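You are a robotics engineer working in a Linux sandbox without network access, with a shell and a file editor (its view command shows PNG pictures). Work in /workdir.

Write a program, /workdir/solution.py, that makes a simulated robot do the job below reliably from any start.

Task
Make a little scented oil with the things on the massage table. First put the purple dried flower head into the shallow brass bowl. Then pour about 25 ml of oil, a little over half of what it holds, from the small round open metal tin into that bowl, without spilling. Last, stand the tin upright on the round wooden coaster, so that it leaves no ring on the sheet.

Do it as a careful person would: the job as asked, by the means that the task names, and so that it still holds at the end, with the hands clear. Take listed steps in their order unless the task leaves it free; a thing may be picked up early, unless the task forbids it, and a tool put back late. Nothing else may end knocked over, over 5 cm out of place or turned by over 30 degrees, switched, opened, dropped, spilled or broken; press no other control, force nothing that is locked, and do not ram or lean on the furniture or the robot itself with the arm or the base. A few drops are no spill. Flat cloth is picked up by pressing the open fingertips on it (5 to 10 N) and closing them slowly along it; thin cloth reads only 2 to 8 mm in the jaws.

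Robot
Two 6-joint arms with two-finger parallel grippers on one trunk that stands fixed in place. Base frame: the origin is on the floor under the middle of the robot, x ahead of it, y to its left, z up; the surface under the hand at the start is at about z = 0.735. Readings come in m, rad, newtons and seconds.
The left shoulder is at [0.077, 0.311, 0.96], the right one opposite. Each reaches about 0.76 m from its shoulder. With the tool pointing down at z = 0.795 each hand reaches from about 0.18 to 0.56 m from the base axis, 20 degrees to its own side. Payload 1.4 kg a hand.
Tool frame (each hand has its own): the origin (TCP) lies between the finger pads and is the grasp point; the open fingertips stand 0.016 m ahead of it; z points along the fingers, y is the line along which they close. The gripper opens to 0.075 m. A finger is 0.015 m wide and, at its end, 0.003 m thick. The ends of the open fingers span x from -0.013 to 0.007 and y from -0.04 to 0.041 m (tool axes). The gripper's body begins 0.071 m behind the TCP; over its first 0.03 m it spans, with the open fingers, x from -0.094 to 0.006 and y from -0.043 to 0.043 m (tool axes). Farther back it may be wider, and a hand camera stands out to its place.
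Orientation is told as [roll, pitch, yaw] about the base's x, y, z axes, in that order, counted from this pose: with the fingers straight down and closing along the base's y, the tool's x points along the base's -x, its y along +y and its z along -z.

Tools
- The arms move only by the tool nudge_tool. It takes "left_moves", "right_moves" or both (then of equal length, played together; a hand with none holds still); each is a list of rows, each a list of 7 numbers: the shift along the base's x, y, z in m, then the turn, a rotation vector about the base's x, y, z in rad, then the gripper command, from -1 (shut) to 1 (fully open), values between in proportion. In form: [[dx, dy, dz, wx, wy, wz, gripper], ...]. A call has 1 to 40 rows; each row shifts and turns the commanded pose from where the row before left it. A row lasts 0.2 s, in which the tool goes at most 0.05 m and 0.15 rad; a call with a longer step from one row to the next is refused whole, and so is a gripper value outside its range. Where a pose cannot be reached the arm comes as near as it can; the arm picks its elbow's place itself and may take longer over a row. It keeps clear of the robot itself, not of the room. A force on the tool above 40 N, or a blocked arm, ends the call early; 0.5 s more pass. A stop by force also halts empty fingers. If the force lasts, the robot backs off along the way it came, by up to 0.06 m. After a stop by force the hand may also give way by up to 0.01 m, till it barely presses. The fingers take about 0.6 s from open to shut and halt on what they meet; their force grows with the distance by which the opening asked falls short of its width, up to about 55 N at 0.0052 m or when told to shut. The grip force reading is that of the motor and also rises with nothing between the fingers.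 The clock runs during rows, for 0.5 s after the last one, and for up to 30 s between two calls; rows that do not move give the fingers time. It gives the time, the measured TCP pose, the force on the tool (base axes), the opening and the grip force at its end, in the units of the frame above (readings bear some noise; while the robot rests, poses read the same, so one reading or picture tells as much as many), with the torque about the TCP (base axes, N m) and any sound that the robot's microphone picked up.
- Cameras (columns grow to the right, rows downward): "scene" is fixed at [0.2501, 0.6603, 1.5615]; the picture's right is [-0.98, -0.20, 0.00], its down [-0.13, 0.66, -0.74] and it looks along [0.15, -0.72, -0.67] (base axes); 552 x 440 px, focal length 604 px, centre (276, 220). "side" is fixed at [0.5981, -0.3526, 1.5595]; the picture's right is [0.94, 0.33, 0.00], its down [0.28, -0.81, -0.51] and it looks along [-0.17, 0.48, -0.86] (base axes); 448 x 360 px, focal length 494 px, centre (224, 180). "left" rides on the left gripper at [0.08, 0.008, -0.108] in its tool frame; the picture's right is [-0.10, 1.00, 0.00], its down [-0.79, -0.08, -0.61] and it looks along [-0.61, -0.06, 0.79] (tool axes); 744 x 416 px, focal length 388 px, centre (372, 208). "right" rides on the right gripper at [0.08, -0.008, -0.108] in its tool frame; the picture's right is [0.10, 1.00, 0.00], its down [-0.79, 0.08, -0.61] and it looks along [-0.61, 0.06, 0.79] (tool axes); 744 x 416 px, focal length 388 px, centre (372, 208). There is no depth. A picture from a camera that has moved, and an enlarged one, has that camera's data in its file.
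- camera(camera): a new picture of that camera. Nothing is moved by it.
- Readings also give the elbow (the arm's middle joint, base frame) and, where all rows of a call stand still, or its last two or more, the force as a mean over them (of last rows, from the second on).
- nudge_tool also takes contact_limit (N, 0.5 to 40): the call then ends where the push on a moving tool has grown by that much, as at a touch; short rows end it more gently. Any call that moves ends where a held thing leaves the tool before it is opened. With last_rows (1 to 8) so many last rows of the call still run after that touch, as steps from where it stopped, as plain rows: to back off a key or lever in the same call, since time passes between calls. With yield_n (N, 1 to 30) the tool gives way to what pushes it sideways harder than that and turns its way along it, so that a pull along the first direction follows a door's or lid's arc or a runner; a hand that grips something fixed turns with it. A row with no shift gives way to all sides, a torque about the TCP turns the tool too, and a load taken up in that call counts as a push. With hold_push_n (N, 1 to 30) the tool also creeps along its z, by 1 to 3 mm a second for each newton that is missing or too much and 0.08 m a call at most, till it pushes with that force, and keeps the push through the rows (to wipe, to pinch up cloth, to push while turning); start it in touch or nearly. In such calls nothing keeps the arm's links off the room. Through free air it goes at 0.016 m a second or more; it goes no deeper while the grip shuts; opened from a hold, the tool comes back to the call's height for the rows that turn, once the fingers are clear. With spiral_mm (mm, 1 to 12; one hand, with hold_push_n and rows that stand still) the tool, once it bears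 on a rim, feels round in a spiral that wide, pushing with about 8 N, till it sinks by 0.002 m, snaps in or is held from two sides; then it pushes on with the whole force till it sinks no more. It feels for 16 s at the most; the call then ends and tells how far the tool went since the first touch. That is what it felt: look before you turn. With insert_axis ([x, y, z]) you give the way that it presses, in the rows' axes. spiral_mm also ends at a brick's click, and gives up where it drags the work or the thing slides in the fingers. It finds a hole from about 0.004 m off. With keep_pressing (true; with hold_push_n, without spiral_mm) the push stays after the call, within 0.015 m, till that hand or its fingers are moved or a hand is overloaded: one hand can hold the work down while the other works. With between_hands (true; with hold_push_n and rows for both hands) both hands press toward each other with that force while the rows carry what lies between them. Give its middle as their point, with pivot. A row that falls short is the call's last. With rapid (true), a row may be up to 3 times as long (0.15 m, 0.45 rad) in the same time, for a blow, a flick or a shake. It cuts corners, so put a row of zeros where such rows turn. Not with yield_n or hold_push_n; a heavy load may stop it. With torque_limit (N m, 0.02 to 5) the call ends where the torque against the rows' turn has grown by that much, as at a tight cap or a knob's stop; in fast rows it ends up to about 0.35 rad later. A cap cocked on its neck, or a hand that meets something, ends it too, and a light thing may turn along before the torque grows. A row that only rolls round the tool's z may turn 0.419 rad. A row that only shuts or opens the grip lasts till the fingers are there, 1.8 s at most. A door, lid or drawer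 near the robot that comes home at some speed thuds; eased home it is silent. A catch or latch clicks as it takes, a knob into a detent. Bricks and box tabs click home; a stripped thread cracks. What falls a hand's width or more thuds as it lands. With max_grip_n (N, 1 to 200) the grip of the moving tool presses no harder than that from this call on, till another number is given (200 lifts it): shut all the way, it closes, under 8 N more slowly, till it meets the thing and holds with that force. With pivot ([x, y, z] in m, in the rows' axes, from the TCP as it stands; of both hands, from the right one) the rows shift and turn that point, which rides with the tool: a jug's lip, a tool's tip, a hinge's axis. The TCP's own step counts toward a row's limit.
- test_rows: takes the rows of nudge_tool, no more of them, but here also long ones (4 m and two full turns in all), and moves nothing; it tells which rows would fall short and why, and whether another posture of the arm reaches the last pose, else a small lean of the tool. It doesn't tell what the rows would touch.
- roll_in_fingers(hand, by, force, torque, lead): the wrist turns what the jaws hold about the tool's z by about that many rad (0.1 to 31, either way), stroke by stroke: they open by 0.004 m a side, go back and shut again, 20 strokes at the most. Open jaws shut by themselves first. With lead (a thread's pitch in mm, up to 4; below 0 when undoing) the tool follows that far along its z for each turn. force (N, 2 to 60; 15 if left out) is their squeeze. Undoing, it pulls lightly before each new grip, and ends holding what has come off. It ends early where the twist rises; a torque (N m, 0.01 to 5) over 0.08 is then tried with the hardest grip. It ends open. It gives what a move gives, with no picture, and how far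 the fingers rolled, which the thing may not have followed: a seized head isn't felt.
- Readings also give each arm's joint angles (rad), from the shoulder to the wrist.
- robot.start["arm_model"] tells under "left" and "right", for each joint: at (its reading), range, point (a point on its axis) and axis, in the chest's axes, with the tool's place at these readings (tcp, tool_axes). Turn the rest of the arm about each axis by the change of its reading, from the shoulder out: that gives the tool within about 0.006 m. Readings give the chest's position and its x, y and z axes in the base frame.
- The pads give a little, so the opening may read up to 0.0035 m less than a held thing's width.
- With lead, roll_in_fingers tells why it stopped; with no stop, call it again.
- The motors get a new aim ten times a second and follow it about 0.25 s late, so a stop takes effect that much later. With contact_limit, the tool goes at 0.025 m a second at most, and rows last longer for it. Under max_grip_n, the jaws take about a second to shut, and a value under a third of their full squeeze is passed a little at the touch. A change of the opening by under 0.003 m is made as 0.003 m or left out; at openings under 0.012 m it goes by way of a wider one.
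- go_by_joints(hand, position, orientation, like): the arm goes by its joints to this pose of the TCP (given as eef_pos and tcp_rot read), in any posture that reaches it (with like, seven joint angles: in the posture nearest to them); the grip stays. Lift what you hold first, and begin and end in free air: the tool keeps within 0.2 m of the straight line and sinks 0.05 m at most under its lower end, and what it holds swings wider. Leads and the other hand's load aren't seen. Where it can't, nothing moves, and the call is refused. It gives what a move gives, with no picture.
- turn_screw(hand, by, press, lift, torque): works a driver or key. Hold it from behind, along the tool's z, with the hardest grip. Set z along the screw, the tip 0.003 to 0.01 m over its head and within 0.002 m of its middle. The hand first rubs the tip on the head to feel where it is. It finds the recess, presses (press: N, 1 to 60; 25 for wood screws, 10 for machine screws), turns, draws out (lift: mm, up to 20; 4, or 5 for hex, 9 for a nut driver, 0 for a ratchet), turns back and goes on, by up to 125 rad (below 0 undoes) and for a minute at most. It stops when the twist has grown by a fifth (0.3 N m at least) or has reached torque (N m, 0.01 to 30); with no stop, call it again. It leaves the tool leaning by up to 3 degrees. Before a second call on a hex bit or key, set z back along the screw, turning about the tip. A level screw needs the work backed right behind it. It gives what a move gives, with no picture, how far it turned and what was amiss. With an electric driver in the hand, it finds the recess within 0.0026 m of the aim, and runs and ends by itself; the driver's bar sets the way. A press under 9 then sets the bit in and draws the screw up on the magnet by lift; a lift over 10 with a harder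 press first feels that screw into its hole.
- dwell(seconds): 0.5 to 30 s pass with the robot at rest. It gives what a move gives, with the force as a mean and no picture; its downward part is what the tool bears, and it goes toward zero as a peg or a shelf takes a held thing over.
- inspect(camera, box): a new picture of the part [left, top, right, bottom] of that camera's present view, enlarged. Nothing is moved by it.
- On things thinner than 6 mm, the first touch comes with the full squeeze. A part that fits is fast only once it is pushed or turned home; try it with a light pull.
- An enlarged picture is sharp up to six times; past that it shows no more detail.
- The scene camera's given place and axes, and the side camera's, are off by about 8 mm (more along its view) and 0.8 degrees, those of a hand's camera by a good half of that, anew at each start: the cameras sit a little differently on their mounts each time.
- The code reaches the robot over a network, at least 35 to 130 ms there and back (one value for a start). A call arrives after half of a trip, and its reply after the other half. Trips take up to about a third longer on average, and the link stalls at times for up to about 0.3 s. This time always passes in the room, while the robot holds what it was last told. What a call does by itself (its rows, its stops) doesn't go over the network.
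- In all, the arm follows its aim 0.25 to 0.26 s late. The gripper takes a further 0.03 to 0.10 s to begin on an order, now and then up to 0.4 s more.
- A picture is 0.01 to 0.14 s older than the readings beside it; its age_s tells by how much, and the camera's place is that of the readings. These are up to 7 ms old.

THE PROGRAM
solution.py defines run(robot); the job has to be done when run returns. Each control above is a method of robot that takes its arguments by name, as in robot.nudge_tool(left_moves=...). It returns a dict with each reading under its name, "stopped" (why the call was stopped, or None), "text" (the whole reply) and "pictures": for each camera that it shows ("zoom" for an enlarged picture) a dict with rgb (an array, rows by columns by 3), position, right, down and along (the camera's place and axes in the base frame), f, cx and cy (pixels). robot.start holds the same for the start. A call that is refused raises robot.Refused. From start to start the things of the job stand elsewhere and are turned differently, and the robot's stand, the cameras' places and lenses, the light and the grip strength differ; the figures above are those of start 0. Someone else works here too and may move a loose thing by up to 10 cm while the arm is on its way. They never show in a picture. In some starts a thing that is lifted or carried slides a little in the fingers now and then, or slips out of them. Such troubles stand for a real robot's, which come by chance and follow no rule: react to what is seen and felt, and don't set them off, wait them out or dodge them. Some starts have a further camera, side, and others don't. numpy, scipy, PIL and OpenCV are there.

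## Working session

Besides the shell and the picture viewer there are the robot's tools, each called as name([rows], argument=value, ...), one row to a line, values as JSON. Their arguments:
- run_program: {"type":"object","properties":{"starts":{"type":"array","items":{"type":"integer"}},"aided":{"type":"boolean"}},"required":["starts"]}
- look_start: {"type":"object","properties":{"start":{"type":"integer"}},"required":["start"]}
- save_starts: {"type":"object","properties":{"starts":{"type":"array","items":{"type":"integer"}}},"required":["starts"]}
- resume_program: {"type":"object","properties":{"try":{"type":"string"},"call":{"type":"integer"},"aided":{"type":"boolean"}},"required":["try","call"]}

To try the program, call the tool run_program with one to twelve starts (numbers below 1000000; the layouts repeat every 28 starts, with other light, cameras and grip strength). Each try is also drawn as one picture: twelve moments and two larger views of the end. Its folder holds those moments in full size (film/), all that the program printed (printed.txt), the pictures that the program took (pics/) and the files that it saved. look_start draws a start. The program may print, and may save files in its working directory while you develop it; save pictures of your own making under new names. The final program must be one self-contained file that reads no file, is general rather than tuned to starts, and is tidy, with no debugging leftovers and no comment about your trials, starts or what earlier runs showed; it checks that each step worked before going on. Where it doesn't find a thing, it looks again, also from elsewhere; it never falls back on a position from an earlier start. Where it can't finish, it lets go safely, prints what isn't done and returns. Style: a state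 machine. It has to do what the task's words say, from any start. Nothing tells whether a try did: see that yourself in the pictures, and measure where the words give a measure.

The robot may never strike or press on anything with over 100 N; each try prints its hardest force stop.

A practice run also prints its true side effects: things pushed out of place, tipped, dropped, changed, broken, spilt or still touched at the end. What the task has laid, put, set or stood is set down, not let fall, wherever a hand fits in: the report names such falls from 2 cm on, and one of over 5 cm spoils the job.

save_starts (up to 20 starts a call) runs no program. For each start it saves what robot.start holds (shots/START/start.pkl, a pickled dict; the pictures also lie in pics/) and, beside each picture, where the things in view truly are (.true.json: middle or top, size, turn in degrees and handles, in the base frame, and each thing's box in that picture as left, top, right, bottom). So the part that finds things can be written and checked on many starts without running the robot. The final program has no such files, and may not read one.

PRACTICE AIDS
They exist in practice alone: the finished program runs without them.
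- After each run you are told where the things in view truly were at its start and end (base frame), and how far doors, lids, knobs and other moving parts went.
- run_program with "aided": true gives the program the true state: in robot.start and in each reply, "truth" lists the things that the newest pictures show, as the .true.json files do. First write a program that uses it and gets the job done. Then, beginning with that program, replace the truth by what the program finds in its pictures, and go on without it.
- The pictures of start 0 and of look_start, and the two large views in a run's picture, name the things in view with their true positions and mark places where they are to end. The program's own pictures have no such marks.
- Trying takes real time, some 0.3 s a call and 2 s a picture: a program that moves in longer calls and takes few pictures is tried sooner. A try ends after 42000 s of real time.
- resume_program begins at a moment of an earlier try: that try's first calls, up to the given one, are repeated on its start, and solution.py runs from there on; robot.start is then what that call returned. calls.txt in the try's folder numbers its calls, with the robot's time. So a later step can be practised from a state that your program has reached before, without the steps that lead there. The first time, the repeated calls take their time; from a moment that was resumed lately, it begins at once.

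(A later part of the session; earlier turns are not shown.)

```bash
cd /workdir && ls; ls -d */*start10* | head -30; d=$(ls -d */010_start10*); ls $d; sed -n 28,40p $d/calls.txt | cut -c1-400; cat exp2.py; cat exp3.py
```

```text
ba.py
ba2.py
base0.py
col.py
crop.py
dev.py
ed.py
exp1.py
exp2.py
exp3.py
fit2.py
fitm.py
kin0.py
m1.png
m2.png
m3.png
mk.sh
mont.py
o0.txt
o1.txt
pics
runs
sfm.py
shots
show.py
sol.py
sol_009.py
solution.py
src
start0
summ.py
t1.py
t2.py
t3.py
t4.py
t5.py
t6.py
t7.py
tinm.py
tips.py
tracks.py
vis0.py
runs/010_start10
runs/011_start10
runs/012_start10
runs/013_start10
runs/014_start10
runs/015_start10
runs/016_start10
runs/017_start10
runs/018_start10
runs/019_start10
runs/020_start10
runs/021_start10
runs/022_start10
runs/023_start10
runs/024_start10
runs/025_start10
calls.txt
dev.txt
film
film.png
pics
printed.txt
solution.py
28 43.0 s nudge_tool
29 43.1 s camera
30 45.0 s nudge_tool
31 45.8 s nudge_tool
32 46.6 s nudge_tool
33 46.7 s camera
34 50.1 s nudge_tool
35 51.3 s nudge_tool
36 52.5 s nudge_tool
37 57.4 s nudge_tool
38 57.5 s camera
39 65.7 s nudge_tool
40 65.8 s camera
F=3
def run(robot):
    H=min(('left','right'),key=lambda h:robot.start[h+'_eef_pos'][2])
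    def go(w,n=2,**k):
        return robot.nudge_tool(**{H+'_moves':[[0]*6+[2*w/.075-1]]*n},**k)
    o=[]
    for i in range(24):
        go(.034+.00037*i,max_grip_n=200);r=go(0,3,max_grip_n=F);o.append(f"{r[H+'_grip_width']*1e3:.1f}/{r[H+'_grip_force']}{'!' if r['stopped'] else ''}")
    print(*o)
F=12
D=.003
H='left'
def run(robot):
    def go(ws,**k):
        return robot.nudge_tool(**{H+'_moves':[[0]*6+[2*w/.075-1] for w in ws]},**k)
    f=lambda r:f"{r[H+'_grip_width']*1e3:.1f}/{r[H+'_grip_force']}{'!' if r['stopped'] else ''}"
    for j in range(40):
        go([.032+.00037*(j%9)],max_grip_n=200);r=robot.dwell(seconds=.5);o=[f(r)]
        for i in range(8):
            s=go([r[H+'_grip_width']-D],max_grip_n=F)['stopped'];r=robot.dwell(seconds=.5);o.append(f(r)+'!'*bool(s))
            if r[H+'_grip_force']>1.0: break
        print(*o[-3:],end=' | ')
        if r[H+'_grip_width']<.0205: break
```

```bash
cd /workdir && for i in 011 012 013 014 015 016 017 018 019 020 021 022 023 024 025 026 027 028; do d=$(ls -d runs/${i}_*); echo "#### $d"; head -c 900 $d/solution.py | grep -v '^def run\|^    def go\|return robot.nudge'; echo; echo '-->'; head -c 700 $d/printed.txt; done; grep -h squeeze runs/0{08,09,10}*/dev.txt | grep 'squeeze 4'
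```

```text
#### runs/011_start10
    print(robot.start["left_grip_width"], robot.start["left_grip_force"])

-->
0.0189 1.4
#### runs/012_start10
    print(robot.start["left_grip_width"], robot.start["left_grip_force"])

-->
0.0181 4.9
#### runs/013_start10
        r=robot.nudge_tool(left_moves=[[0]*6+[2*w/.075-1]]*n,**k);print(w,round(r['time'],1),r["left_grip_width"],r["left_grip_force"],r['stopped'])
    print(robot.start["left_grip_width"], robot.start["left_grip_force"])
    for w in (.038,.034,.030,.026,.0225,.0225): go(w)
    r=robot.nudge_tool(left_moves=[[0,0,.004,0,0,0,2*w/.075-1]]*15);print(r["left_grip_width"],r["left_grip_force"],r['stopped'])
    robot.camera(camera='left')

-->
0.048 0.1
0.038 48.0 0.038 0.1 None
0.034 49.1 0.034 0.1 None
0.03 50.1 0.03 0.0 None
0.026 51.6 0.0262 0.1 None
0.0225 53.2 0.0224 1.4 stopped in row 2 (left hand): the held thing left the tool; the commanded pose is now the measured one
0.0225 54.2 0.0224 1.8 None
0.0224 1.2 None
#### runs/014_start10
        r=robot.nudge_tool(left_moves=[[0]*6+[2*w/.075-1]]*n,**k);print(w,round(r['time'],1),r["left_grip_width"],r["left_grip_force"],r['stopped'])
    for i in range(4): go(0,3,max_grip_n=1.5)
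    r=robot.nudge_tool(left_moves=[[0,0,.004,0,0,0,-1]]*15);print(r["left_grip_width"],r["left_grip_force"],r['stopped'])
    robot.camera(camera='left')

-->
0 49.4 0.0228 3.2 None
0 50.5 0.0229 3.0 None
0 51.7 0.0229 3.4 None
0 53.0 0.0229 3.6 None
0.0229 3.5 None
#### runs/015_start10
F=2.5
        r=robot.nudge_tool(left_moves=[[0]*6+[2*w/.075-1]]*n,**k);return r
    for f in (1,1.5,2.5,4):
        t=go(.075)['time'];r=go(0.032,1,max_grip_n=f);print('speed',f,round(r['time']-t,2),r['left_grip_width'])
    o=[]
    for i in range(40):
        t=go(.034+.00037*i)['time'];r=go(0,3,max_grip_n=F);o.append(f"{r['time']-t:.1f}/{r['left_grip_width']*1e3:.1f}/{r['left_grip_force']}{'!' if r['stopped'] else ''}")
    print(*o)

-->
speed 1 3.3 0.03
speed 1.5 3.4 0.032
speed 2.5 3.4 0.0301
speed 4 3.4 0.0319
2.0/23.6/2.7 1.9/21.9/5.2 1.8/22.1/4.8 2.0/23.8/2.3 2.0/24.2/2.0 2.5/21.6/6.1 2.2/21.9/5.2 2.0/22.1/4.8 2.0/22.2/4.4 2.0/22.3/4.1 2.0/22.4/4.9 2.2/24.0/2.0 2.2/23.8/2.9 2.2/24.2/1.5 2.2/21.2/3.9 2.5/22.0/2.8 2.3/22.6/2.3 2.4/22.8/1.8 2.9/18.3/18.2 2.6/20.0/1.9 3.2/17.3/3.8 2.6/17.6/5.9 2.4/18.6/3.1 2.8/19.2/2.1 2.8/19.6/1.8 3.3/16.3/13.9 2.8/17.0/6.3 3.0/17.3/4.7 3.4/16.5/4.3 3.0/18.5/2.4 3.0/18.8/1.7 3.6/15.8/2.9 3.0/16.5/4.9 3.2/17.4/3.5 3.2/17.4/3.3 3.1/17.9/2.5 3.0/17.6/3.1 3.2/18.1/2.0 3.2/17.7/2.9 3.2/18.1/1.8
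#### runs/016_start10
F=1.0
        r=robot.nudge_tool(left_moves=[[0]*6+[2*w/.075-1]]*n,**k);return r
    for f in (1,1.5,2.5,4):
        t=go(.075)['time'];r=go(0.032,1,max_grip_n=f);print('speed',f,round(r['time']-t,2),r['left_grip_width'])
    o=[]
    for i in range(40):
        t=go(.034+.00037*i)['time'];r=go(0,3,max_grip_n=F);o.append(f"{r['time']-t:.1f}/{r['left_grip_width']*1e3:.1f}/{r['left_grip_force']}{'!' if r['stopped'] else ''}")
    print(*o)

-->
speed 1 3.4 0.03
speed 1.5 3.4 0.032
speed 2.5 3.4 0.0301
speed 4 3.4 0.0319
2.6/18.5/9.6 2.0/22.6/1.0 2.0/22.7/0.8 2.5/18.1/11.6 2.2/21.0/0.7 2.2/21.2/0.9 2.1/20.5/1.6 2.2/20.8/1.1 2.7/18.6/4.5 2.2/20.0/2.3 2.2/20.5/1.1 2.5/20.7/1.8 2.8/21.0/1.1 2.2/21.2/0.8 2.4/21.3/1.0 2.4/21.5/0.1 3.0/17.0/1.7 2.9/16.6/14.9 2.6/19.7/1.8 2.6/20.0/1.4 2.5/19.4/2.3 2.6/20.6/0.8 2.8/19.2/2.5 3.3/16.5/5.7 2.6/19.1/2.2 2.8/19.4/1.8 2.6/19.7/1.1 2.8/19.1/1.5 2.7/20.4/0.6 3.4/18.3/2.2 3.3/19.8/1.1 3.4/15.8/5.2 3.0/19.4/1.0 3.0/18.7/2.0 3.3/16.4/4.1 3.0/19.0/1.2 3.7/15.5/5.3 3.2/18.1/1.7 3.2/18.5/1.4 3.2/18.0/1.7
#### runs/017_start10
    o=[];w=.027
    for i in range(16):
        r=go([w+.004,w+.004,w,w,w]);o.append(f"{w*1e3:.1f}/{r['left_grip_width']*1e3:.1f}/{r['left_grip_force']}{'!' if r['stopped'] else ''}");w-=.0004
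    print(*o)

-->
27.0/26.9/0.0 26.6/26.9/0.2 26.2/26.1/0.4 25.8/26.0/0.0 25.4/25.0/0.0 25.0/25.0/0.0 24.6/25.0/0.0 24.2/24.0/0.6 23.8/24.1/0.2 23.4/23.2/0.8 23.0/22.7/0.1 22.6/22.7/0.0 22.2/21.7/0.0 21.8/21.7/0.1 21.4/21.7/0.0 21.0/20.9/0.4
#### runs/018_start10
    f=lambda r:f"{r['left_grip_width']*1e3:.1f}/{r['left_grip_force']}{'!' if r['stopped'] else ''}"
    for j in range(16):
        o=[];w=.026+.00003*j
        for i in range(16):
            r=go([w+.004,w+.004,w,w,w],max_grip_n=200);o.append(f(r));w-=.0005
            if r['left_grip_force']>.7: break
        print(*o,'|',*[f(go([0,0,0],max_grip_n=2.5)) for _ in range(2)])

-->
26.1/0.5 25.3/1.6 | 22.2/4.4 22.2/4.7
26.4/0.5 25.5/1.3 | 22.3/4.6 22.3/4.2
26.4/0.7 25.6/1.1 | 22.1/4.7 22.1/4.4
26.2/1.4 | 18.4/17.9 18.5/6.2
26.5/0.1 25.5/0.0 25.5/0.0 24.5/0.0 24.5/0.1 23.5/0.0 23.5/0.0 22.6/0.7 23.3/0.0 21.5/1.4! | 17.6/6.2 17.6/6.3
26.6/0.1 25.6/0.1 25.6/0.1 24.6/0.1 24.6/0.0 23.6/0.0 23.6/0.1 22.6/0.0 22.6/0.1 21.7/0.8 | 19.6/2.1 19.6/2.0
26.6/0.0 25.5/0.1 25.5/0.1 24.5/0.1 24.5/0.1 23.5/0.1 23.5/0.0 22.6/0.0 22.6/0.0 21.6/0.2 22.3/0.0 20.5/1.1! | 15.9/15.1 16.6/6.2
26.6/0.1 25.6/0.2 25.6/0.1 24.6/0.1 24.6/0.0 23.6/0.1 23.6/0.1 22.6/0.0 22.6/0.1 21.6/0.1 21.6/0.0 20.8/0.7 19.9/0.5 19.9/0.1 18.9/0.1 18.9/0.0 | 16.5/0.7 16.2/3.5
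26.2/0.0 26.2/0.0 25.2/0.0 25.2/0.0 24.2/#### runs/019_start10
F=3
H='left'
    f=lambda r:f"{r[H+'_grip_width']*1e3:.1f}/{r[H+'_grip_force']}{'!' if r['stopped'] else ''}"
    for j in range(40):
        r=go([.033+.00037*(j%9)]*3,max_grip_n=F);o=[f(r)]
        for i in range(8):
            r=go([r[H+'_grip_width']-.0028]*3,max_grip_n=F);o.append(f(r))
            if r[H+'_grip_force']>1.0: break
        print(*o,end=' | ' if j%2==0 else '\n')

-->
32.0/0.1 28.1/0.1 25.2/0.5! 21.5/6.4! | 33.4/0.2 30.4/0.1 27.4/0.1 23.8/1.6
33.8/0.1 29.8/0.1 26.8/0.1 24.4/1.3 | 34.4/0.1 30.4/0.1 26.5/0.8 22.6/3.7!
34.7/0.0 31.6/0.0 27.6/0.1 24.9/1.2! | 34.9/0.1 31.9/0.1 27.9/0.0 24.2/1.7
35.2/0.1 32.2/0.1 28.2/0.1 25.4/0.8! 20.9/6.2! | 35.9/0.0 32.9/0.1 29.9/0.0 25.9/0.1 21.9/0.1 19.0/1.8!
36.1/0.0 32.1/0.1 28.1/0.0 24.1/0.2 21.2/0.3 17.9/0.5! 15.7/2.7 | 32.7/0.0 29.7/0.0 26.7/0.2 23.6/0.0 20.7/0.1 16.9/1.0 15.2/3.1
33.2/0.0 29.1/0.0 25.2/0.1 22.2/0.0 19.2/0.1 16.5/1.5! | 33.5/0.0 29.5/0.0 25.5/0.1 21.5/0.1 17.7/0.7 14.4/5.7!
34.4/0.1 31.4/0.1 27.4/0.0 23.4/0.2 19.4/0.1 16.7/1.4! | 34.7/0.1 31.7/0.1 28.7/0.1 24.8/0.1 20.7/0.1 16.9/1.3
34.9/0.0 31.9/0.1 #### runs/020_start10
H='left'
    for F in (3,12,200):
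        for d in (.6,1.2,2,3.05,3.3,3.7,4.3,6.2):
            w=.072;r=go([w,w],max_grip_n=200);o=[f"{r[H+'_grip_width']*1e3:.1f}"]
            for i in range(6):
                w-=d/1e3;t=r['time'];p=r[H+'_grip_width'];r=go([w],max_grip_n=F);o.append(f"{(p-r[H+'_grip_width'])*1e3:.1f}({r['time']-t:.1f})")
            print(F,d,*o)

-->
3 0.6 72.1 0.0(0.7) 3.1(1.3) 0.0(0.8) 0.0(0.8) 0.0(0.8) 0.0(0.8)
3 1.2 72.1 3.1(0.8) 0.1(1.3) 0.0(0.8) 3.0(0.8) 0.0(0.8) 3.0(0.8)
3 2 71.8 3.0(1.3) 0.0(0.8) 3.0(1.3) 3.0(1.3) 0.0(0.8) 3.0(1.3)
3 3.05 71.8 4.0(1.3) 3.0(1.4) 3.0(0.8) 1.0(1.3) 4.0(0.8) 3.0(0.9)
3 3.3 71.8 4.0(0.8) 4.0(0.8) 1.0(1.3) 4.0(0.8) 4.0(0.8) 3.0(1.3)
3 3.7 71.8 4.0(1.3) 3.0(1.3) 3.0(1.3) 6.0(1.1) 4.0(1.3) 1.0(1.3)
3 4.3 71.8 5.9(1.0) 1.7(1.0) 6.0(1.0) 4.0(1.3) 3.0(1.2) 6.0(1.3)
3 6.2 72.2 6.0(1.0) 7.0(1.0) 7.0(0.8) 4.0(0.8) 9.0(1.2) 5.8(0.8)
12 0.6 72.4 0.0(0.8) 0.0(0.8) 0.0(0.8) 3.0(1.5) 0.0(0.8) 0.0(0.8)
12 1.2 69.4 0.0(0.8) 0.0(0.8) 0.0(0.7) 3.0(1.3) 0.0(0.8) 0.0(0.8)
12 2 72.4 0.0(0.8) 3.0(1.0) 3.0(1.3) 3.0(1.4) 0.0#### runs/021_start10
F=3
D=.0018
H='left'
    f=lambda r:f"{r[H+'_grip_width']*1e3:.1f}/{r[H+'_grip_force']}{'!' if r['stopped'] else ''}"
    for j in range(50):
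        r=go([.031+.00037*(j%9)]*3,max_grip_n=F);o=[f(r)]
        for i in range(8):
            r=go([r[H+'_grip_width']-D]*3,max_grip_n=F);o.append(f(r))
            if r[H+'_grip_force']>1.0: break
        print(*o[-2:],end=' | ')
        if r[H+'_grip_width']<.0205: break

-->
28.3/0.0 24.8/1.6 | 26.9/0.0 23.4/2.7 | 27.9/0.1 24.5/1.4 | 23.9/0.1! 20.5/1.1 | 23.8/0.0 21.0/0.1 | 24.2/0.1 23.5/0.1 | 23.5/0.1 20.2/1.7 | #### runs/022_start10
F=12
D=.003
H='left'
    f=lambda r:f"{r[H+'_grip_width']*1e3:.1f}/{r[H+'_grip_force']}{'!' if r['stopped'] else ''}"
    for j in range(40):
        go([.032+.00037*(j%9)],max_grip_n=200);r=robot.dwell(seconds=.5);o=[f(r)]
        for i in range(8):
            s=go([r[H+'_grip_width']-D],max_grip_n=F)['stopped'];r=robot.dwell(seconds=.5);o.append(f(r)+'!'*bool(s))
            if r[H+'_grip_force']>1.0: break
        print(*o[-3:],end=' | ')
        if r[H+'_grip_width']<.0205: break

-->
26.0/0.0 22.7/0.1 18.5/4.2! | #### runs/023_start10
F=3
D=.0022
H='left'
    f=lambda r:f"{r[H+'_grip_width']*1e3:.1f}/{r[H+'_grip_force']}{'!' if r['stopped'] else ''}"
    for j in range(40):
        go([.032+.00037*(j%9)],max_grip_n=200);r=robot.dwell(seconds=.5);o=[f(r)]
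        for i in range(8):
            s=go([r[H+'_grip_width']-D],max_grip_n=F)['stopped'];r=robot.dwell(seconds=.5);o.append(f(r)+'!'*bool(s))
            if r[H+'_grip_force']>1.0: break
        print(*o[-3:],end=' | ')
        if r[H+'_grip_width']<.0205: break

-->
32.0/0.2 28.1/0.1 25.2/1.5 | 32.2/0.1 29.1/0.0 26.3/1.1 | 25.5/0.6 23.4/0.1 20.6/1.1 | 26.6/0.0 23.6/0.1 20.0/2.2 | #### runs/024_start10
H='left'
    go([.048]*10,.005)
    f=lambda r:f"{r['time']-t:.2f}:{r[H+'_grip_width']*1e3:.1f}/{r[H+'_grip_force']}"
    for F in (1,4,7.5,12,200):
        go([.075]*2,max_grip_n=200);t=robot.dwell(seconds=.5)['time'];o=[]
        for j in range(3):
            o.append('['+f(go([0],.0006*(-1)**j,max_grip_n=F))+']')
            for i in range(4): o.append(f(robot.camera(camera='side')))
        print(F,*o)

-->
Traceback (most recent call last):
  File "solution.py", line 11, in run
    for i in range(4): o.append(f(robot.camera(camera='side')))
                                ~^^^^^^^^^^^^^^^^^^^^^^^^^^^^^
  File "solution.py", line 6, in <lambda>
    f=lambda r:f"{r['time']-t:.2f}:{r[H+'_grip_width']*1e3:.1f}/{r[H+'_grip_force']}"
                  ~^^^^^^^^
KeyError: 'time'
#### runs/025_start10
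H='left'
    go([.048]*10,.005)
    f=lambda r:f"{r['time']-t:.2f}:{r[H+'_grip_width']*1e3:.1f}/{r[H+'_grip_force']}"
    for F in (1,4,7.5,12,200):
        go([.075]*2,max_grip_n=200);t=robot.dwell(seconds=.5)['time'];o=[]
        for j in range(3):
            o.append('['+f(go([0],.0006*(-1)**j,max_grip_n=F))+']')
            for i in range(3): o.append(f(robot.dwell(seconds=.5)))
        print(F,*o)

-->
1 [5.40:0.1/0.0] 6.50:0.1/0.0 7.60:0.1/0.0 8.70:0.1/0.0 [9.40:0.1/0.1] 10.50:0.1/0.1 11.60:0.1/0.1 12.70:0.1/0.0 [13.50:0.1/0.0] 14.60:0.1/0.1 15.70:0.1/0.1 16.70:0.1/0.2
4 [5.20:0.3/0.1] 6.30:0.3/0.1 7.40:0.3/0.1 8.50:0.3/0.0 [9.20:0.3/0.0] 10.30:0.3/0.0 11.40:0.3/0.1 12.50:0.3/0.0 [13.30:0.3/0.0] 14.40:0.3/0.0 15.50:0.3/0.0 16.60:0.3/0.1
7.5 [5.40:0.0/0.1] 6.50:0.0/0.0 7.60:0.0/0.1 8.70:0.0/0.0 [9.50:0.0/0.1] 10.60:0.0/0.1 11.70:0.0/0.0 12.80:0.0/0.1 [13.50:0.0/0.0] 14.60:0.0/0.0 15.70:0.0/0.0 16.80:0.0/0.1
12 [5.60:0.0/0.2] 6.70:0.0/0.0 7.70:0.0/0.0 8.90:0.0/0.1 [9.60:0.0/0.1] 10.70:0.0/0.0 11.80:0.0/0.0 12.90:0.0/0.1 [13.70:0.0/0.0] 14.70:0.0/0.1 15.80:0.0/0.0 16.90:0.0/0.0
200 [1.40:0.0#### runs/026_start12
F=3
    H=min(('left','right'),key=lambda h:robot.start[h+'_eef_pos'][2])
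    o=[]
    for i in range(24):
        go(.034+.00037*i,max_grip_n=200);r=go(0,3,max_grip_n=F);o.append(f"{r[H+'_grip_width']*1e3:.1f}/{r[H+'_grip_force']}{'!' if r['stopped'] else ''}")
    print(*o)

-->
20.8/4.1 20.6/3.7 19.5/4.5 21.1/2.1 19.9/3.8 17.8/10.5 18.7/2.7 19.2/1.9 14.3/15.3 13.9/6.8 13.0/2.9 11.4/23.1 11.7/2.8 12.2/1.8 8.4/29.8 9.7/5.0 10.0/3.7 10.6/2.1 8.5/45.8 7.9/43.8 7.9/44.8 7.9/48.8 8.1/42.6 9.5/6.3
#### runs/027_start9
F=3
    H=min(('left','right'),key=lambda h:robot.start[h+'_eef_pos'][2])
    o=[]
    for i in range(24):
        go(.034+.00037*i,max_grip_n=200);r=go(0,3,max_grip_n=F);o.append(f"{r[H+'_grip_width']*1e3:.1f}/{r[H+'_grip_force']}{'!' if r['stopped'] else ''}")
    print(*o)

-->
17.5/2.1 17.9/6.0 17.5/6.9 17.9/6.5 17.9/5.5 17.5/7.0 19.1/2.5 19.5/2.4 16.8/10.4 18.7/1.8 17.9/4.2 17.9/3.7 18.3/2.4 18.3/2.8 18.7/2.2 16.0/10.5 17.2/3.5 16.4/5.8 16.0/7.6 17.5/3.4 17.9/1.9 16.8/4.0 17.9/2.2 15.6/21.6
#### runs/028_start11
F=3
    H=min(('left','right'),key=lambda h:robot.start[h+'_eef_pos'][2])
    o=[]
    for i in range(24):
        go(.034+.00037*i,max_grip_n=200);r=go(0,3,max_grip_n=F);o.append(f"{r[H+'_grip_width']*1e3:.1f}/{r[H+'_grip_force']}{'!' if r['stopped'] else ''}")
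    print(*o)

-->
22.5/18.4 23.4/3.1 23.2/3.2 23.1/3.8 22.3/4.9 21.6/6.1 23.9/2.0 21.6/6.2 23.9/2.5 22.1/5.0 23.9/2.2 23.7/2.9 23.9/2.1 21.6/7.0 21.8/5.8 22.1/5.5 23.1/3.2 23.0/3.5 23.7/3.2 23.4/2.3 23.2/3.2 21.6/6.7 21.8/5.3 20.7/19.6
 26    42    squeeze 4 0.0208 7.3
 39    59    squeeze 4 0.0207 8.1
 51    66    squeeze 4 0.0208 5.7
 26    57    squeeze 4 0.0213 5.8
 39    61    squeeze 4 0.0179 6.9
 24    49    squeeze 4 0.0185 5.8
 37    56    squeeze 4 0.0206 7.0
 38    57    squeeze 4 0.0175 7.3
 36    52    squeeze 4 0.0181 6.0
 28    47    squeeze 4 0.0216 7.5
 40    55    squeeze 4 0.0203 4.3
 46    60    squeeze 4 0.0185 5.8
 40    70    squeeze 4 0.0202 6.0
 34    56    squeeze 4 0.0179 8.7
```

```bash
cd /workdir && cat > exp4.py <<'EOF'
F=2
ROWS=1
def run(robot):
    H=min(('left','right'),key=lambda h:robot.start[h+'_eef_pos'][2])
    def go(w,n=2,**k):
        return robot.nudge_tool(**{H+'_moves':[[0]*6+[2*w/.075-1]]*n},**k)
    f=lambda r:f"{r[H+'_grip_width']*1e3:.1f}/{r[H+'_grip_force']}{'!' if r['stopped'] else ''}"
    for i in range(36):
        a=go(.036+.001*(i//3%3),max_grip_n=200);r=go(0,ROWS,max_grip_n=F)
        print(f(a),f"{r['time']-a['time']:.2f}",f(r),*[f(robot.dwell(seconds=.5)) for _ in range(2)],end=' | ' if i%3<2 else '\n')
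    print(r['text'][:600])
EOF
cp exp4.py solution.py
```

```text
(no output)
```

resume_program(try="010_start11", call=26)

```text
start 11: the program ran to its end; ended at 220 s after 144 calls; force stops 0; side effects: flower head is still touched; picture: runs/029_start11/film.png
truly, at the start (base frame, m): dried flower head middle [0.296, 0.093, 0.745], turned 135.0 degrees; singing bowl middle [0.323, -0.093, 0.761], turned 89.0 degrees; empty balm tin middle [0.243, -0.27, 0.748], turned 38.0 degrees; wooden coaster middle [0.537, -0.095, 0.744], turned -59.0 degrees; knee bolster middle [0.45, 0.7, 0.85]; howlite stone middle [0.368, 0.15, 0.746], turned 0.0 degrees; neck pillow middle [0.26, 0.76, 0.841]
truly, at the end (base frame, m): dried flower head middle [0.293, 0.09, 0.745], turned 139.0 degrees; singing bowl middle [0.323, -0.093, 0.761], turned 89.0 degrees; empty balm tin middle [0.243, -0.27, 0.748], turned 38.0 degrees; wooden coaster middle [0.537, -0.095, 0.744], turned -59.0 degrees; howlite stone middle [0.368, 0.15, 0.746], turned 0.0 degrees; neck pillow middle [0.26, 0.76, 0.841]; knee bolster middle [0.45, 0.7, 0.85]
36.0/0.0 1.40 24.4/1.9 24.4/2.2 24.4/1.9 | 36.4/0.0 1.50 24.6/1.4 24.6/1.5 24.6/1.6 | 35.7/0.0 1.40 22.7/5.0 22.5/4.4 22.5/4.2
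36.5/0.0 1.50 24.9/1.2 24.9/1.6 24.9/1.2 | 37.0/0.1 1.40 23.9/9.6 22.1/5.1 22.1/5.0 | 37.1/0.1 1.40 23.0/8.1 22.3/4.9 22.3/5.1
38.4/0.0 1.70 23.8/2.6 23.9/1.7 23.9/2.6 | 37.8/0.1 1.40 23.5/2.8 23.5/3.1 23.5/2.1 | 37.5/0.0 2.30 22.0/5.7 22.0/5.0 22.0/5.7
36.0/0.1 1.60 24.4/1.5 24.4/2.0 24.4/1.3 | 36.3/0.0 1.60 24.6/1.2 24.6/1.4 24.6/1.2 | 35.6/0.0 1.40 23.9/2.4 23.9/2.7 23.9/2.2
37.0/0.1 1.40 22.8/8.5 22.1/5.2 22.1/5.0 | 37.1/0.1 1.50 22.1/5.1 22.3/4.7 22.3/4.8 | 37.2/0.0 1.40 22.8/6.9 22.3/4.7 22.3/4.6
38.4/0.1 1.70 23.8/2.4 23.9/2.0 23.9/2.1 | 37.9/0.1 1.70 23.5/2.9 23.5/2.3 23.5/2.6 | 38.5/0.1 1.60 23.9/1.7 24.1/2.0 23.9/2.1
36.0/0.1 1.50 24.4/1.7 24.4/1.1 24.4/1.7 | 36.3/0.0 1.40 24.6/1.2 24.6/2.0 24.6/0.7 | 35.6/0.0 1.50 24.1/2.0 24.1/1.9 24.1/2.0
37.1/0.1 1.60 24.4/1.7 24.4/2.1 24.4/2.0 | 37.4/0.0 1.60 22.3/4.7 22.3/4.6 22.3/4.0 | 37.2/0.1 1.50 22.4/5.6 22.3/4.1 22.3/4.4
38.4/0.1 1.60 23.9/2.1 23.9/1.7 23.9/2.1 | 37.9/0.0 1.80 23.5/2.5 23.5/2.7 23.5/2.3 | 37.5/0.1 1.60 22.5/6.0 22.4/4.1 22.4/4.4
36.4/0.0 1.60 24.6/2.1 24.6/1.7 24.6/1.2 | 35.6/0.0 1.40 22.5/4.2 22.5/3.8 22.5/4.3 | 36.5/0.0 2.20 21.6/6.0 21.7/6.0 21.7/6.1
36.7/0.1 1.60 23.9/2.0 23.9/1.8 23.9/2.0 | 37.0/0.1 1.40 22.8/8.4 22.1/5.0 22.1/5.2 | 37.1/0.2 1.50 22.1/4.5 22.1/4.3 22.1/5.0
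38.1/0.0 1.80 23.7/2.0 23.7/2.7 23.7/2.5 | 37.7/0.1 1.70 23.5/2.5 23.5/2.5 23.5/2.4 | 38.5/0.0 1.80 23.9/2.6 23.9/3.0 23.9/2.3
time: 217.5
left_eef_pos: [0.2345, 0.4801, 0.9819]
left_tcp_rot: [-0.002, -0.108, 0.796]
left_contact_force: [2.9, 1.8, 1.1]
left_mean force: [2.71, 1.82, 1.69]
left_moment: [0.02, 0.03, -0.06]
left_grip_width: 0.075
left_grip_force: 0.0
left_joint angles: [-0.801, -0.014, 0.0, 1.819, 1.229, 1.569, -0.005]
left_elbow: [0.071, 0.312, 1.224]
right_eef_pos: [0.2935, 0.102, 0.7585]
right_tcp_rot: [-0.026, -0.176, 1.129]
right_contact_force: [-0.1, -0.3, 1.2]
right_mean force: [-0.23, -0.9, 0.79]
right_moment: [0.01, 0.01, 0.03]
right_grip_width: 0.0239
right_grip_force: 2.6
right_joint angles: [1.
```

```bash
cd /workdir && cat > exp4.py <<'EOF'
F=2
ROWS=1
def run(robot):
    H=min(('left','right'),key=lambda h:robot.start[h+'_eef_pos'][2])
    def go(w,n=2,**k):
        return robot.nudge_tool(**{H+'_moves':[[0]*6+[2*w/.075-1]]*n},**k)
    f=lambda r:f"{r[H+'_grip_width']*1e3:.1f}/{r[H+'_grip_force']}{'!' if r['stopped'] else ''}"
    for i in range(36):
        a=go(.036+.001*(i//3%3),max_grip_n=200);r=go(0,ROWS,max_grip_n=F)
        print(f(a)[:4],f"{r['time']-a['time']:.1f}",f(r),f(robot.dwell(seconds=.5)),end=' | ' if i%4<3 else '\n')
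EOF
cp exp4.py solution.py
```

```text
(no output)
```

resume_program(try="010_start10", call=33)

```text
start 10: the program ran to its end; ended at 196 s after 108 calls; force stops 0; side effects: flower head broken; flower head is still touched; picture: runs/030_start10/film.png
truly, at the start (base frame, m): dried flower head middle [0.303, 0.274, 0.745], turned -115.0 degrees; singing bowl middle [0.412, -0.022, 0.761], turned -3.0 degrees; empty balm tin middle [0.255, -0.186, 0.748], turned 179.0 degrees; wooden coaster middle [0.578, -0.178, 0.744], turned 117.0 degrees; howlite stone middle [0.469, 0.2, 0.746], turned 0.0 degrees
truly, at the end (base frame, m): dried flower head middle [0.302, 0.273, 0.745], turned -125.0 degrees; singing bowl middle [0.412, -0.022, 0.761], turned -3.0 degrees; empty balm tin middle [0.255, -0.186, 0.748], turned 179.0 degrees; wooden coaster middle [0.578, -0.178, 0.744], turned 117.0 degrees; howlite stone middle [0.469, 0.2, 0.746], turned 0.0 degrees
36.0 1.5 24.3/1.1 24.4/1.0 | 36.4 1.6 23.9/2.3 23.9/2.0 | 35.9 1.6 24.3/1.4 24.3/1.9 | 37.3 1.6 23.2/8.0 22.4/4.7
37.4 1.7 23.5/9.1 22.4/4.3 | 37.4 1.6 23.8/10.4 22.4/3.6 | 38.4 1.6 23.9/1.7 24.0/1.6 | 38.0 1.4 23.8/2.9 23.6/2.2
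37.7 1.6 22.9/5.4 22.6/4.5 | 35.6 1.5 24.0/1.7 24.0/1.7 | 36.0 1.8 24.4/1.6 24.4/1.7 | 36.4 2.3 20.8/0.1 16.9/12.2
36.9 1.8 18.1/5.7 17.8/4.1 | 36.9 1.9 19.2/1.9 19.2/2.0 | 37.2 2.0 18.7/2.1 18.8/2.2 | 37.8 2.5 16.5/13.2 17.0/6.4
38.0 2.0 18.8/11.6 17.3/5.5 | 38.3 1.8 18.5/8.8 17.5/4.9 | 35.5 1.8 19.7/1.2 16.1/15.1 | 36.3 2.0 18.9/2.1 18.9/1.5
35.9 2.0 18.5/2.6 18.6/2.8 | 36.6 2.2 18.9/1.5 19.0/1.9 | 37.0 2.0 19.2/1.4 19.2/1.6 | 37.3 2.0 19.5/0.7 15.9/4.6
38.3 2.0 17.8/5.9 17.4/4.7 | 38.4 1.9 18.1/6.8 17.4/4.4 | 38.4 2.2 18.3/2.8 18.3/2.6 | 36.3 1.8 17.8/6.0 17.4/5.0
36.4 1.9 18.8/1.9 18.8/1.9 | 35.7 2.3 16.9/7.4 16.9/5.2 | 37.0 2.0 19.2/1.3 19.2/1.5 | 37.3 1.8 19.6/1.0 16.6/5.4
36.7 2.2 19.1/1.3 19.1/1.7 | 38.1 2.0 17.5/6.1 17.2/5.1 | 38.2 1.8 18.3/8.3 17.3/4.3 | 38.3 2.1 19.5/1.2 16.4/18.4
```

resume_program(try="010_start12", call=38)

```text
start 12: the program ran to its end; ended at 203 s after 108 calls; force stops 0; side effects: flower head broken; flower head is still touched; picture: runs/031_start12/film.png
truly, at the start (base frame, m): dried flower head middle [0.332, 0.306, 0.745], turned -114.0 degrees; singing bowl middle [0.388, 0.124, 0.761], turned 129.0 degrees; empty balm tin middle [0.484, -0.073, 0.748], turned 9.0 degrees; wooden coaster middle [0.64, -0.079, 0.744], turned -82.0 degrees; howlite stone middle [0.54, 0.346, 0.746], turned 0.0 degrees
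truly, at the end (base frame, m): dried flower head middle [0.329, 0.305, 0.745], turned -127.0 degrees; singing bowl middle [0.388, 0.124, 0.761], turned 129.0 degrees; empty balm tin middle [0.484, -0.073, 0.748], turned 9.0 degrees; wooden coaster middle [0.64, -0.079, 0.744], turned -82.0 degrees; howlite stone middle [0.54, 0.346, 0.746], turned 0.0 degrees
36.0 1.7 21.3/6.0 20.8/4.5 | 35.8 2.1 19.6/4.4 19.6/4.9 | 35.7 1.5 21.5/8.9 20.4/3.4 | 37.4 1.8 20.7/12.1 19.3/5.1
37.4 1.6 21.1/9.1 19.3/4.7 | 37.4 1.9 21.7/1.1 21.7/1.3 | 37.6 1.7 21.6/9.4 19.6/4.4 | 37.6 1.8 20.8/11.4 19.5/4.6
38.5 1.7 21.1/7.8 20.3/3.9 | 36.2 1.6 21.5/1.0 21.5/2.2 | 36.4 1.9 21.7/1.3 21.7/1.5 | 35.7 1.7 21.1/1.6 21.1/1.9
37.2 1.8 19.9/7.8 19.3/5.3 | 37.2 1.7 21.5/11.5 19.2/4.9 | 37.2 1.8 19.9/8.8 19.2/5.0 | 38.2 1.7 20.8/8.2 19.9/3.9
37.9 1.6 20.4/7.9 19.6/3.8 | 37.6 1.8 19.9/5.4 19.5/4.7 | 35.5 1.7 21.0/1.9 21.0/1.9 | 36.0 1.7 21.3/1.9 21.3/1.7
36.3 1.8 21.6/1.1 21.6/1.6 | 36.6 1.9 21.7/1.4 17.8/5.7 | 36.9 1.9 18.9/5.6 18.7/3.8 | 36.7 1.8 18.7/5.1 18.4/4.4
37.5 1.8 19.9/1.3 19.9/2.1 | 37.9 2.1 20.3/1.4 20.3/1.8 | 38.2 1.9 19.9/2.2 19.8/2.4 | 35.8 1.6 21.0/0.8 16.2/1.1
35.7 2.0 17.8/2.2 18.0/1.5 | 36.0 1.9 18.1/1.2 18.1/1.5 | 37.2 2.1 18.4/0.8 14.5/4.0 | 36.7 2.0 16.3/2.4 16.3/2.8
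37.4 2.5 16.6/1.8 16.6/2.3 | 37.6 2.3 16.9/1.6 16.9/1.8 | 37.9 2.2 17.3/1.2 17.3/1.4 | 38.2 2.0 17.4/0.8 13.5/9.2
```

```bash
cd /workdir && cat runs/020_start10/printed.txt | tail -16; cat > exp5.py <<'EOF'
F=12
def run(robot):
    H=min(('left','right'),key=lambda h:robot.start[h+'_eef_pos'][2])
    def go(w,n=1,**k):
        return robot.nudge_tool(**{H+'_moves':[[0]*6+[2*w/.075-1]]*n},**k)
    W=lambda r:r[H+'_grip_width']
    for F in (7.5,12,200):
      for D in (8,8.5,9,9.5,11.5,12):
        o=[]
        for i in range(8):
            go(.05+.00037*i,2,max_grip_n=200);a=robot.dwell(seconds=.5);r=go(W(a)-D/1e3,max_grip_n=F);s=robot.dwell(seconds=.5)
            o.append(f"{(W(a)-W(r))*1e3:.1f}"+(f">{(W(a)-W(s))*1e3:.1f}" if abs(W(r)-W(s))>.0003 else '')+f"({r['time']-a['time']:.1f})")
        print(F,D,*o)
EOF
cp exp5.py solution.py
```

```text
12 0.6 72.4 0.0(0.8) 0.0(0.8) 0.0(0.8) 3.0(1.5) 0.0(0.8) 0.0(0.8)
12 1.2 69.4 0.0(0.8) 0.0(0.8) 0.0(0.7) 3.0(1.3) 0.0(0.8) 0.0(0.8)
12 2 72.4 0.0(0.8) 3.0(1.0) 3.0(1.3) 3.0(1.4) 0.0(0.7) 3.0(1.3)
12 3.05 72.4 3.0(1.3) 3.0(1.3) 3.0(1.3) 3.0(1.3) 3.0(0.8) 2.9(1.3)
12 3.3 72.4 3.0(1.4) 3.0(1.0) 3.0(1.2) 3.0(1.0) 3.0(0.9) 6.0(1.3)
12 3.7 72.4 3.0(0.8) 6.0(1.5) 3.0(1.3) 3.0(1.3) 4.3(1.3) 3.1(1.3)
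12 4.3 72.1 3.0(0.8) 5.8(1.0) 3.1(1.0) 3.0(0.8) 6.0(0.8) 6.0(1.5)
12 6.2 72.2 5.9(1.0) 6.0(0.8) 6.0(1.0) 5.7(1.0) 5.6(1.0) 5.9(0.8)
200 0.6 72.1 0.0(0.8) 0.0(0.8) 0.0(0.8) 0.0(0.8) 3.0(1.3) 0.0(0.8)
200 1.2 72.1 0.0(0.8) 0.0(0.8) 4.0(0.8) 0.0(0.8) 3.0(1.3) 0.0(0.8)
200 2 72.1 0.0(0.8) 4.0(1.0) 3.0(1.3) 0.0(0.8) 3.0(1.3) 3.0(1.3)
200 3.05 72.1 3.0(0.8) 3.0(1.0) 3.0(0.8) 3.0(0.8) 3.0(1.3) 3.0(1.3)
200 3.3 72.1 3.0(1.3) 4.0(1.3) 3.0(1.3) 3.0(1.3) 4.0(1.3) 3.0(1.4)
200 3.7 72.1 4.0(1.3) 4.0(1.3) 3.0(1.3) 4.0(1.3) 4.0(1.3) 3.1(1.4)
200 4.3 72.1 4.0(1.0) 5.0(0.8) 4.0(1.2) 4.0(1.1) 5.1(0.8) 3.9(0.8)
200 6.2 72.1 6.0(1.0) 7.0(1.0) 6.0(0.8) 6.0(0.8) 6.0(0.8) 6.0(0.8)
```

resume_program(try="010_start10", call=33)

```text
start 10: the program ran to its end; ended at 694 s after 576 calls; force stops 0; side effects: none; picture: runs/032_start10/film.png
truly, at the start (base frame, m): dried flower head middle [0.303, 0.274, 0.745], turned -115.0 degrees; singing bowl middle [0.412, -0.022, 0.761], turned -3.0 degrees; empty balm tin middle [0.255, -0.186, 0.748], turned 179.0 degrees; wooden coaster middle [0.578, -0.178, 0.744], turned 117.0 degrees; howlite stone middle [0.469, 0.2, 0.746], turned 0.0 degrees
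truly, at the end (base frame, m): dried flower head middle [0.303, 0.274, 0.745], turned -115.0 degrees; singing bowl middle [0.412, -0.022, 0.761], turned -3.0 degrees; empty balm tin middle [0.255, -0.186, 0.748], turned 179.0 degrees; wooden coaster middle [0.578, -0.178, 0.744], turned 117.0 degrees; howlite stone middle [0.469, 0.2, 0.746], turned 0.0 degrees
7.5 8 8.3(1.0) 7.0(1.1) 8.8(1.0) 9.0(1.7) 8.9(1.0) 7.0(1.0) 8.9(1.0) 7.0(1.2)
7.5 8.5 6.9(1.2) 6.9(1.2) 9.1(1.1) 7.1(1.1) 7.1(1.2) 7.0(1.5) 8.6(1.2) 9.0(1.4)
7.5 9 9.0(1.2) 8.9(0.9) 8.3(1.0) 9.0(1.2) 8.2(1.0) 9.0(1.2) 8.6(1.2) 10.1(1.2)
7.5 9.5 8.9(1.4) 10.0(1.2) 9.0(1.4) 8.9(1.2) 8.9(1.0) 10.0(1.4) 9.0(1.2) 9.0(1.2)
7.5 11.5 11.6(1.3) 11.9(1.4) 11.4(1.2) 11.2(1.2) 12.0(1.2) 10.0(1.4) 11.8(1.6) 12.0(1.2)
7.5 12 12.0(1.6) 13.0(1.3) 13.0(1.4) 11.3(1.3) 11.9(1.2) 13.0(1.4) 11.6(1.2) 12.0(1.4)
12 8 5.7>8.7(1.0) 8.3(1.0) 5.9>8.9(1.0) 8.3>8.9(1.2) 9.1(1.2) 8.9(1.3) 8.4>8.9(1.1) 8.7(1.6)
12 8.5 9.0(1.7) 9.0(1.7) 8.8(1.0) 6.0>9.0(1.0) 8.2(1.0) 8.9(1.0) 8.9(1.7) 9.0(1.7)
12 9 9.0(1.0) 8.7(1.0) 9.0(0.9) 8.9(1.0) 9.1(0.9) 9.1(1.2) 8.9(1.0) 8.9(1.2)
12 9.5 9.0(1.0) 8.3(1.2) 8.9(1.0) 9.0(1.0) 8.8(1.2) 8.9(1.0) 8.9(1.2) 8.3(1.2)
12 11.5 9.0>12.0(1.2) 11.3(1.4) 11.3(1.2) 11.4(1.4) 11.2(1.2) 9.0>12.0(1.1) 11.7(1.2) 9.0>12.0(1.2)
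12 12 11.9(1.4) 12.0(1.4) 11.3(1.2) 12.0(1.4) 12.0(1.2) 11.6(1.2) 12.0(1.4) 12.0(1.2)
200 8 7.9(0.9) 7.9(1.0) 8.1(1.0) 8.1(0.9) 8.1(1.0) 8.0(1.0) 8.0(1.0) 8.0(1.0)
200 8.5 8.9(1.1) 8.9(0.8) 8.1(1.0) 8.1(1.0) 8.1(1.0) 9.0(1.1) 9.0(0.8) 9.0(1.0)
200 9 8.9(1.0) 8.9(1.0) 9.1(1.0) 9.1(0.8) 9.1(1.0) 9.0(1.0) 9.0(0.8) 9.0(0.9)
200 9.5 9.9(1.0) 9.9(1.0) 9.1(1.0) 9.1(1.0) 9.1(0.9) 10.0(0.8) 10.0(1.0) 10.0(1.1)
200 11.5 11.9(1.0) 11.9(1.0) 11.1(1.0) 11.1(1.0) 11.1(1.0) 12.0(1.0) 12.0(1.0) 12.0(1.0)
200 12 11.9(1.0) 11.9(1.0) 12.2(1.0) 12.2(1.0) 12.2(1.0) 12.0(1.0) 12.0(1.0) 12.0(1.0)
```

```bash
cd /workdir && cat > exp6.py <<'EOF'
F=12
def run(robot):
    H=min(('left','right'),key=lambda h:robot.start[h+'_eef_pos'][2])
    def go(w,n=1,**k):
        return robot.nudge_tool(**{H+'_moves':[[0]*6+[2*w/.075-1]]*n},**k)
    W=lambda r:r[H+'_grip_width']
    f=lambda r:f"{r[H+'_grip_width']*1e3:.1f}/{r[H+'_grip_force']}{'!' if r['stopped'] else ''}"
    for i in range(24):
        goal=.025+.00037*(i%6);o=[]
        for j in range(5):
            go(goal+.009,2,max_grip_n=200);a=robot.dwell(seconds=.5);r=go(W(a)-.0092,max_grip_n=F);s=robot.dwell(seconds=.5)
            o.append(f"{W(a)*1e3-9:.1f}({r['time']-a['time']:.1f}){f(r)}>{f(s)}")
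            if s[H+'_grip_force']>1.2: break
            goal=W(s)-.0018
        print(*o[-2:],end=' | ' if i%2==0 else '\n')
        if W(s)<.0185: break
EOF
cp exp6.py solution.py
```

```text
(no output)
```

resume_program(try="010_start10", call=33)

```text
start 10: the program ran to its end; ended at 182 s after 120 calls; force stops 0; side effects: flower head broken; flower head is still touched; picture: runs/033_start10/film.png
truly, at the start (base frame, m): dried flower head middle [0.303, 0.274, 0.745], turned -115.0 degrees; singing bowl middle [0.412, -0.022, 0.761], turned -3.0 degrees; empty balm tin middle [0.255, -0.186, 0.748], turned 179.0 degrees; wooden coaster middle [0.578, -0.178, 0.744], turned 117.0 degrees; howlite stone middle [0.469, 0.2, 0.746], turned 0.0 degrees
truly, at the end (base frame, m): dried flower head middle [0.302, 0.273, 0.745], turned -133.0 degrees; singing bowl middle [0.412, -0.022, 0.761], turned -3.0 degrees; empty balm tin middle [0.255, -0.186, 0.748], turned 179.0 degrees; wooden coaster middle [0.578, -0.178, 0.744], turned 117.0 degrees; howlite stone middle [0.469, 0.2, 0.746], turned 0.0 degrees
25.0(1.2)23.9/2.3>23.8/2.4 | 25.8(1.0)24.3/4.2>23.9/2.6
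25.8(1.1)24.2/3.8>23.9/2.8 | 24.1(1.2)24.1/0.1>24.1/0.1 22.1(1.9)20.7/2.9!>20.7/3.1
24.9(1.0)25.0/0.1>25.0/0.1 23.0(1.1)21.3/2.0>21.3/1.8 | 23.4(1.0)20.9/33.5>22.8/0.0 20.8(1.2)19.1/2.9>18.9/2.6
21.1(1.0)21.2/0.3>21.3/0.5 19.3(1.5)18.5/3.2!>18.6/2.8 | 22.4(1.2)22.7/0.0>22.7/0.0 20.7(1.0)19.2/4.9>18.8/3.3
21.9(1.0)22.0/0.1>22.0/0.1 20.0(1.5)18.5/2.8!>18.6/3.2 | 20.8(1.8)20.5/0.0>20.5/0.2 18.5(1.0)17.4/5.4>16.8/3.6
```

```bash
cd /workdir && cat > exp6.py <<'EOF'
F=3.5
def run(robot):
    H=min(('left','right'),key=lambda h:robot.start[h+'_eef_pos'][2])
    def go(w,n=1,**k):
        return robot.nudge_tool(**{H+'_moves':[[0]*6+[2*w/.075-1]]*n},**k)
    W=lambda r:r[H+'_grip_width']
    f=lambda r:f"{r[H+'_grip_width']*1e3:.1f}/{r[H+'_grip_force']}{'!' if r['stopped'] else ''}"
    for i in range(30):
        goal=.027+.00023*(i%5);o=[]
        for j in range(7):
            a=go(goal+.009,2,max_grip_n=200);r=go(W(a)-.009,max_grip_n=F);s=robot.dwell(seconds=.5)
            o.append(f"{W(a)*1e3-9:.1f}({r['time']-a['time']:.1f}){f(r)}>{f(s)}")
            if s[H+'_grip_force']>1.2: break
            goal-=.001
        print(*o[-2:],end=' | ' if i%2==0 else '\n')
        if W(s)<.0205: break
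EOF
cp exp6.py solution.py
```

```text
(no output)
```

resume_program(try="010_start10", call=33)

```text
start 10: the program ran to its end; ended at 560 s after 450 calls; force stops 0; side effects: flower head broken; flower head is still touched; picture: runs/034_start10/film.png
truly, at the start (base frame, m): dried flower head middle [0.303, 0.274, 0.745], turned -115.0 degrees; singing bowl middle [0.412, -0.022, 0.761], turned -3.0 degrees; empty balm tin middle [0.255, -0.186, 0.748], turned 179.0 degrees; wooden coaster middle [0.578, -0.178, 0.744], turned 117.0 degrees; howlite stone middle [0.469, 0.2, 0.746], turned 0.0 degrees
truly, at the end (base frame, m): dried flower head middle [0.302, 0.272, 0.745], turned -135.0 degrees; singing bowl middle [0.412, -0.022, 0.761], turned -3.0 degrees; empty balm tin middle [0.255, -0.186, 0.748], turned 179.0 degrees; wooden coaster middle [0.578, -0.178, 0.744], turned 117.0 degrees; howlite stone middle [0.469, 0.2, 0.746], turned 0.0 degrees
26.0(1.2)25.2/0.7>25.2/1.1 25.2(1.1)24.5/1.0>24.5/1.7 | 26.6(1.2)26.7/0.7>26.7/0.7 24.7(1.9)24.2/2.2!>24.1/1.7
25.4(0.9)25.6/1.3>25.6/0.5 24.5(1.4)24.1/1.3!>24.1/2.2 | 27.2(1.0)27.5/0.2>27.5/0.0 25.5(1.4)24.8/2.0>24.8/1.4
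26.0(1.0)26.2/0.4>26.2/0.6 25.2(1.2)24.5/1.7>24.5/2.0 | 25.0(1.2)25.2/0.6>25.2/1.2 24.2(1.4)23.9/2.3>23.9/1.7
24.3(1.2)23.5/1.2>23.5/1.0 23.4(1.2)22.9/1.7>22.9/2.0 | 23.4(1.2)22.8/2.3>22.8/1.2 22.8(1.2)23.1/1.5>23.1/1.5
25.1(1.2)24.3/1.3>24.3/1.1 23.3(1.4)22.9/1.5>22.8/1.4 | 23.9(1.2)24.1/0.4>24.1/0.9 23.1(1.2)22.6/2.2>22.6/1.6
23.7(1.2)23.9/0.7>23.9/0.3 22.9(1.2)22.4/2.5>22.4/2.0 | 24.4(1.0)24.8/1.0>24.6/0.6 23.6(1.2)22.9/1.6>22.9/1.8
24.5(1.2)23.8/0.7>23.8/0.7 23.8(1.2)23.1/1.3>23.1/1.9 | 25.1(1.2)25.2/0.0>25.2/0.3 24.2(1.2)23.4/1.6>23.4/1.3
23.0(1.0)23.4/1.4>23.3/1.2 22.4(1.2)22.7/2.1>22.7/1.7 | 23.4(1.2)22.8/2.1>22.8/1.2 21.8(1.5)21.7/3.0!>21.7/2.8
24.8(1.2)24.0/0.5>24.0/1.2 24.0(1.2)23.3/1.4>23.2/1.6 | 24.4(1.2)23.6/1.6>23.6/1.1 23.6(1.2)22.9/1.7>22.9/1.7
24.1(1.2)23.3/0.9>23.3/0.5 22.4(1.5)22.1/2.2!>22.2/2.6 | 23.6(1.2)22.9/1.9>22.9/1.2 22.9(1.1)22.4/2.6>22.4/2.6
25.4(1.2)24.5/1.0>24.5/1.2 23.4(1.2)22.9/1.6>22.8/1.4 | 24.9(1.4)24.1/1.0>24.1/0.8 24.1(1.1)23.4/1.4>23.3/1.3
24.7(1.2)23.8/0.7>23.8/0.7 23.9(1.2)23.2/1.6>23.1/1.6 | 25.5(1.0)25.5/0.2>25.5/0.0 24.5(1.2)23.6/0.6>23.6/1.5
26.0(1.3)26.0/0.1>26.0/0.0 25.0(1.2)24.1/0.9>24.2/1.3 | 23.7(1.2)23.9/0.2>23.9/1.0 22.9(0.9)23.3/1.8>23.2/1.7
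23.6(1.4)23.8/0.5>23.8/0.8 21.8(1.2)21.9/3.3>21.8/3.2 | 22.9(1.2)22.0/0.6>22.0/0.8 21.0(1.0)21.3/1.0>21.3/0.8
22.4(1.2)21.5/0.9>21.5/1.1 21.5(1.2)20.7/1.5>20.7/1.2 | 23.1(1.0)23.2/0.0>23.2/0.1 22.2(1.2)21.5/0.9>21.5/0.9
```

```bash
cd /workdir && cat > exp6.py <<'EOF'
F=3.5
def run(robot):
    H=min(('left','right'),key=lambda h:robot.start[h+'_eef_pos'][2])
    def go(w,n=1,**k):
        return robot.nudge_tool(**{H+'_moves':[[0]*6+[2*w/.075-1]]*n},**k)
    W=lambda r:r[H+'_grip_width']
    f=lambda r:f"{r[H+'_grip_width']*1e3:.1f}/{r[H+'_grip_force']}{'!' if r['stopped'] else ''}"
    width=.025;first=None
    for i in range(90):
        goal=width-.0005-(.00137*i)%.0035
        a=go(goal+.009,2,max_grip_n=200);r=go(W(a)-.009,max_grip_n=F);s=robot.dwell(seconds=.5)
        new=W(s)+s[H+'_grip_force']/1350
        if r['time']-a['time']>1.45 or r['stopped'] or abs(new-width)>.001 or i%10==0: print(f"{i}: w{width*1e3:.1f} g{W(a)*1e3-9:.1f}({r['time']-a['time']:.1f}){f(r)}>{f(s)}",end=' | ')
        width+=(new-width)*(.3 if i>3 else 1 if s[H+'_grip_force']>.3 else 1.5)
        if width<.0185: break
EOF
cp exp6.py solution.py
```

```text
(no output)
```

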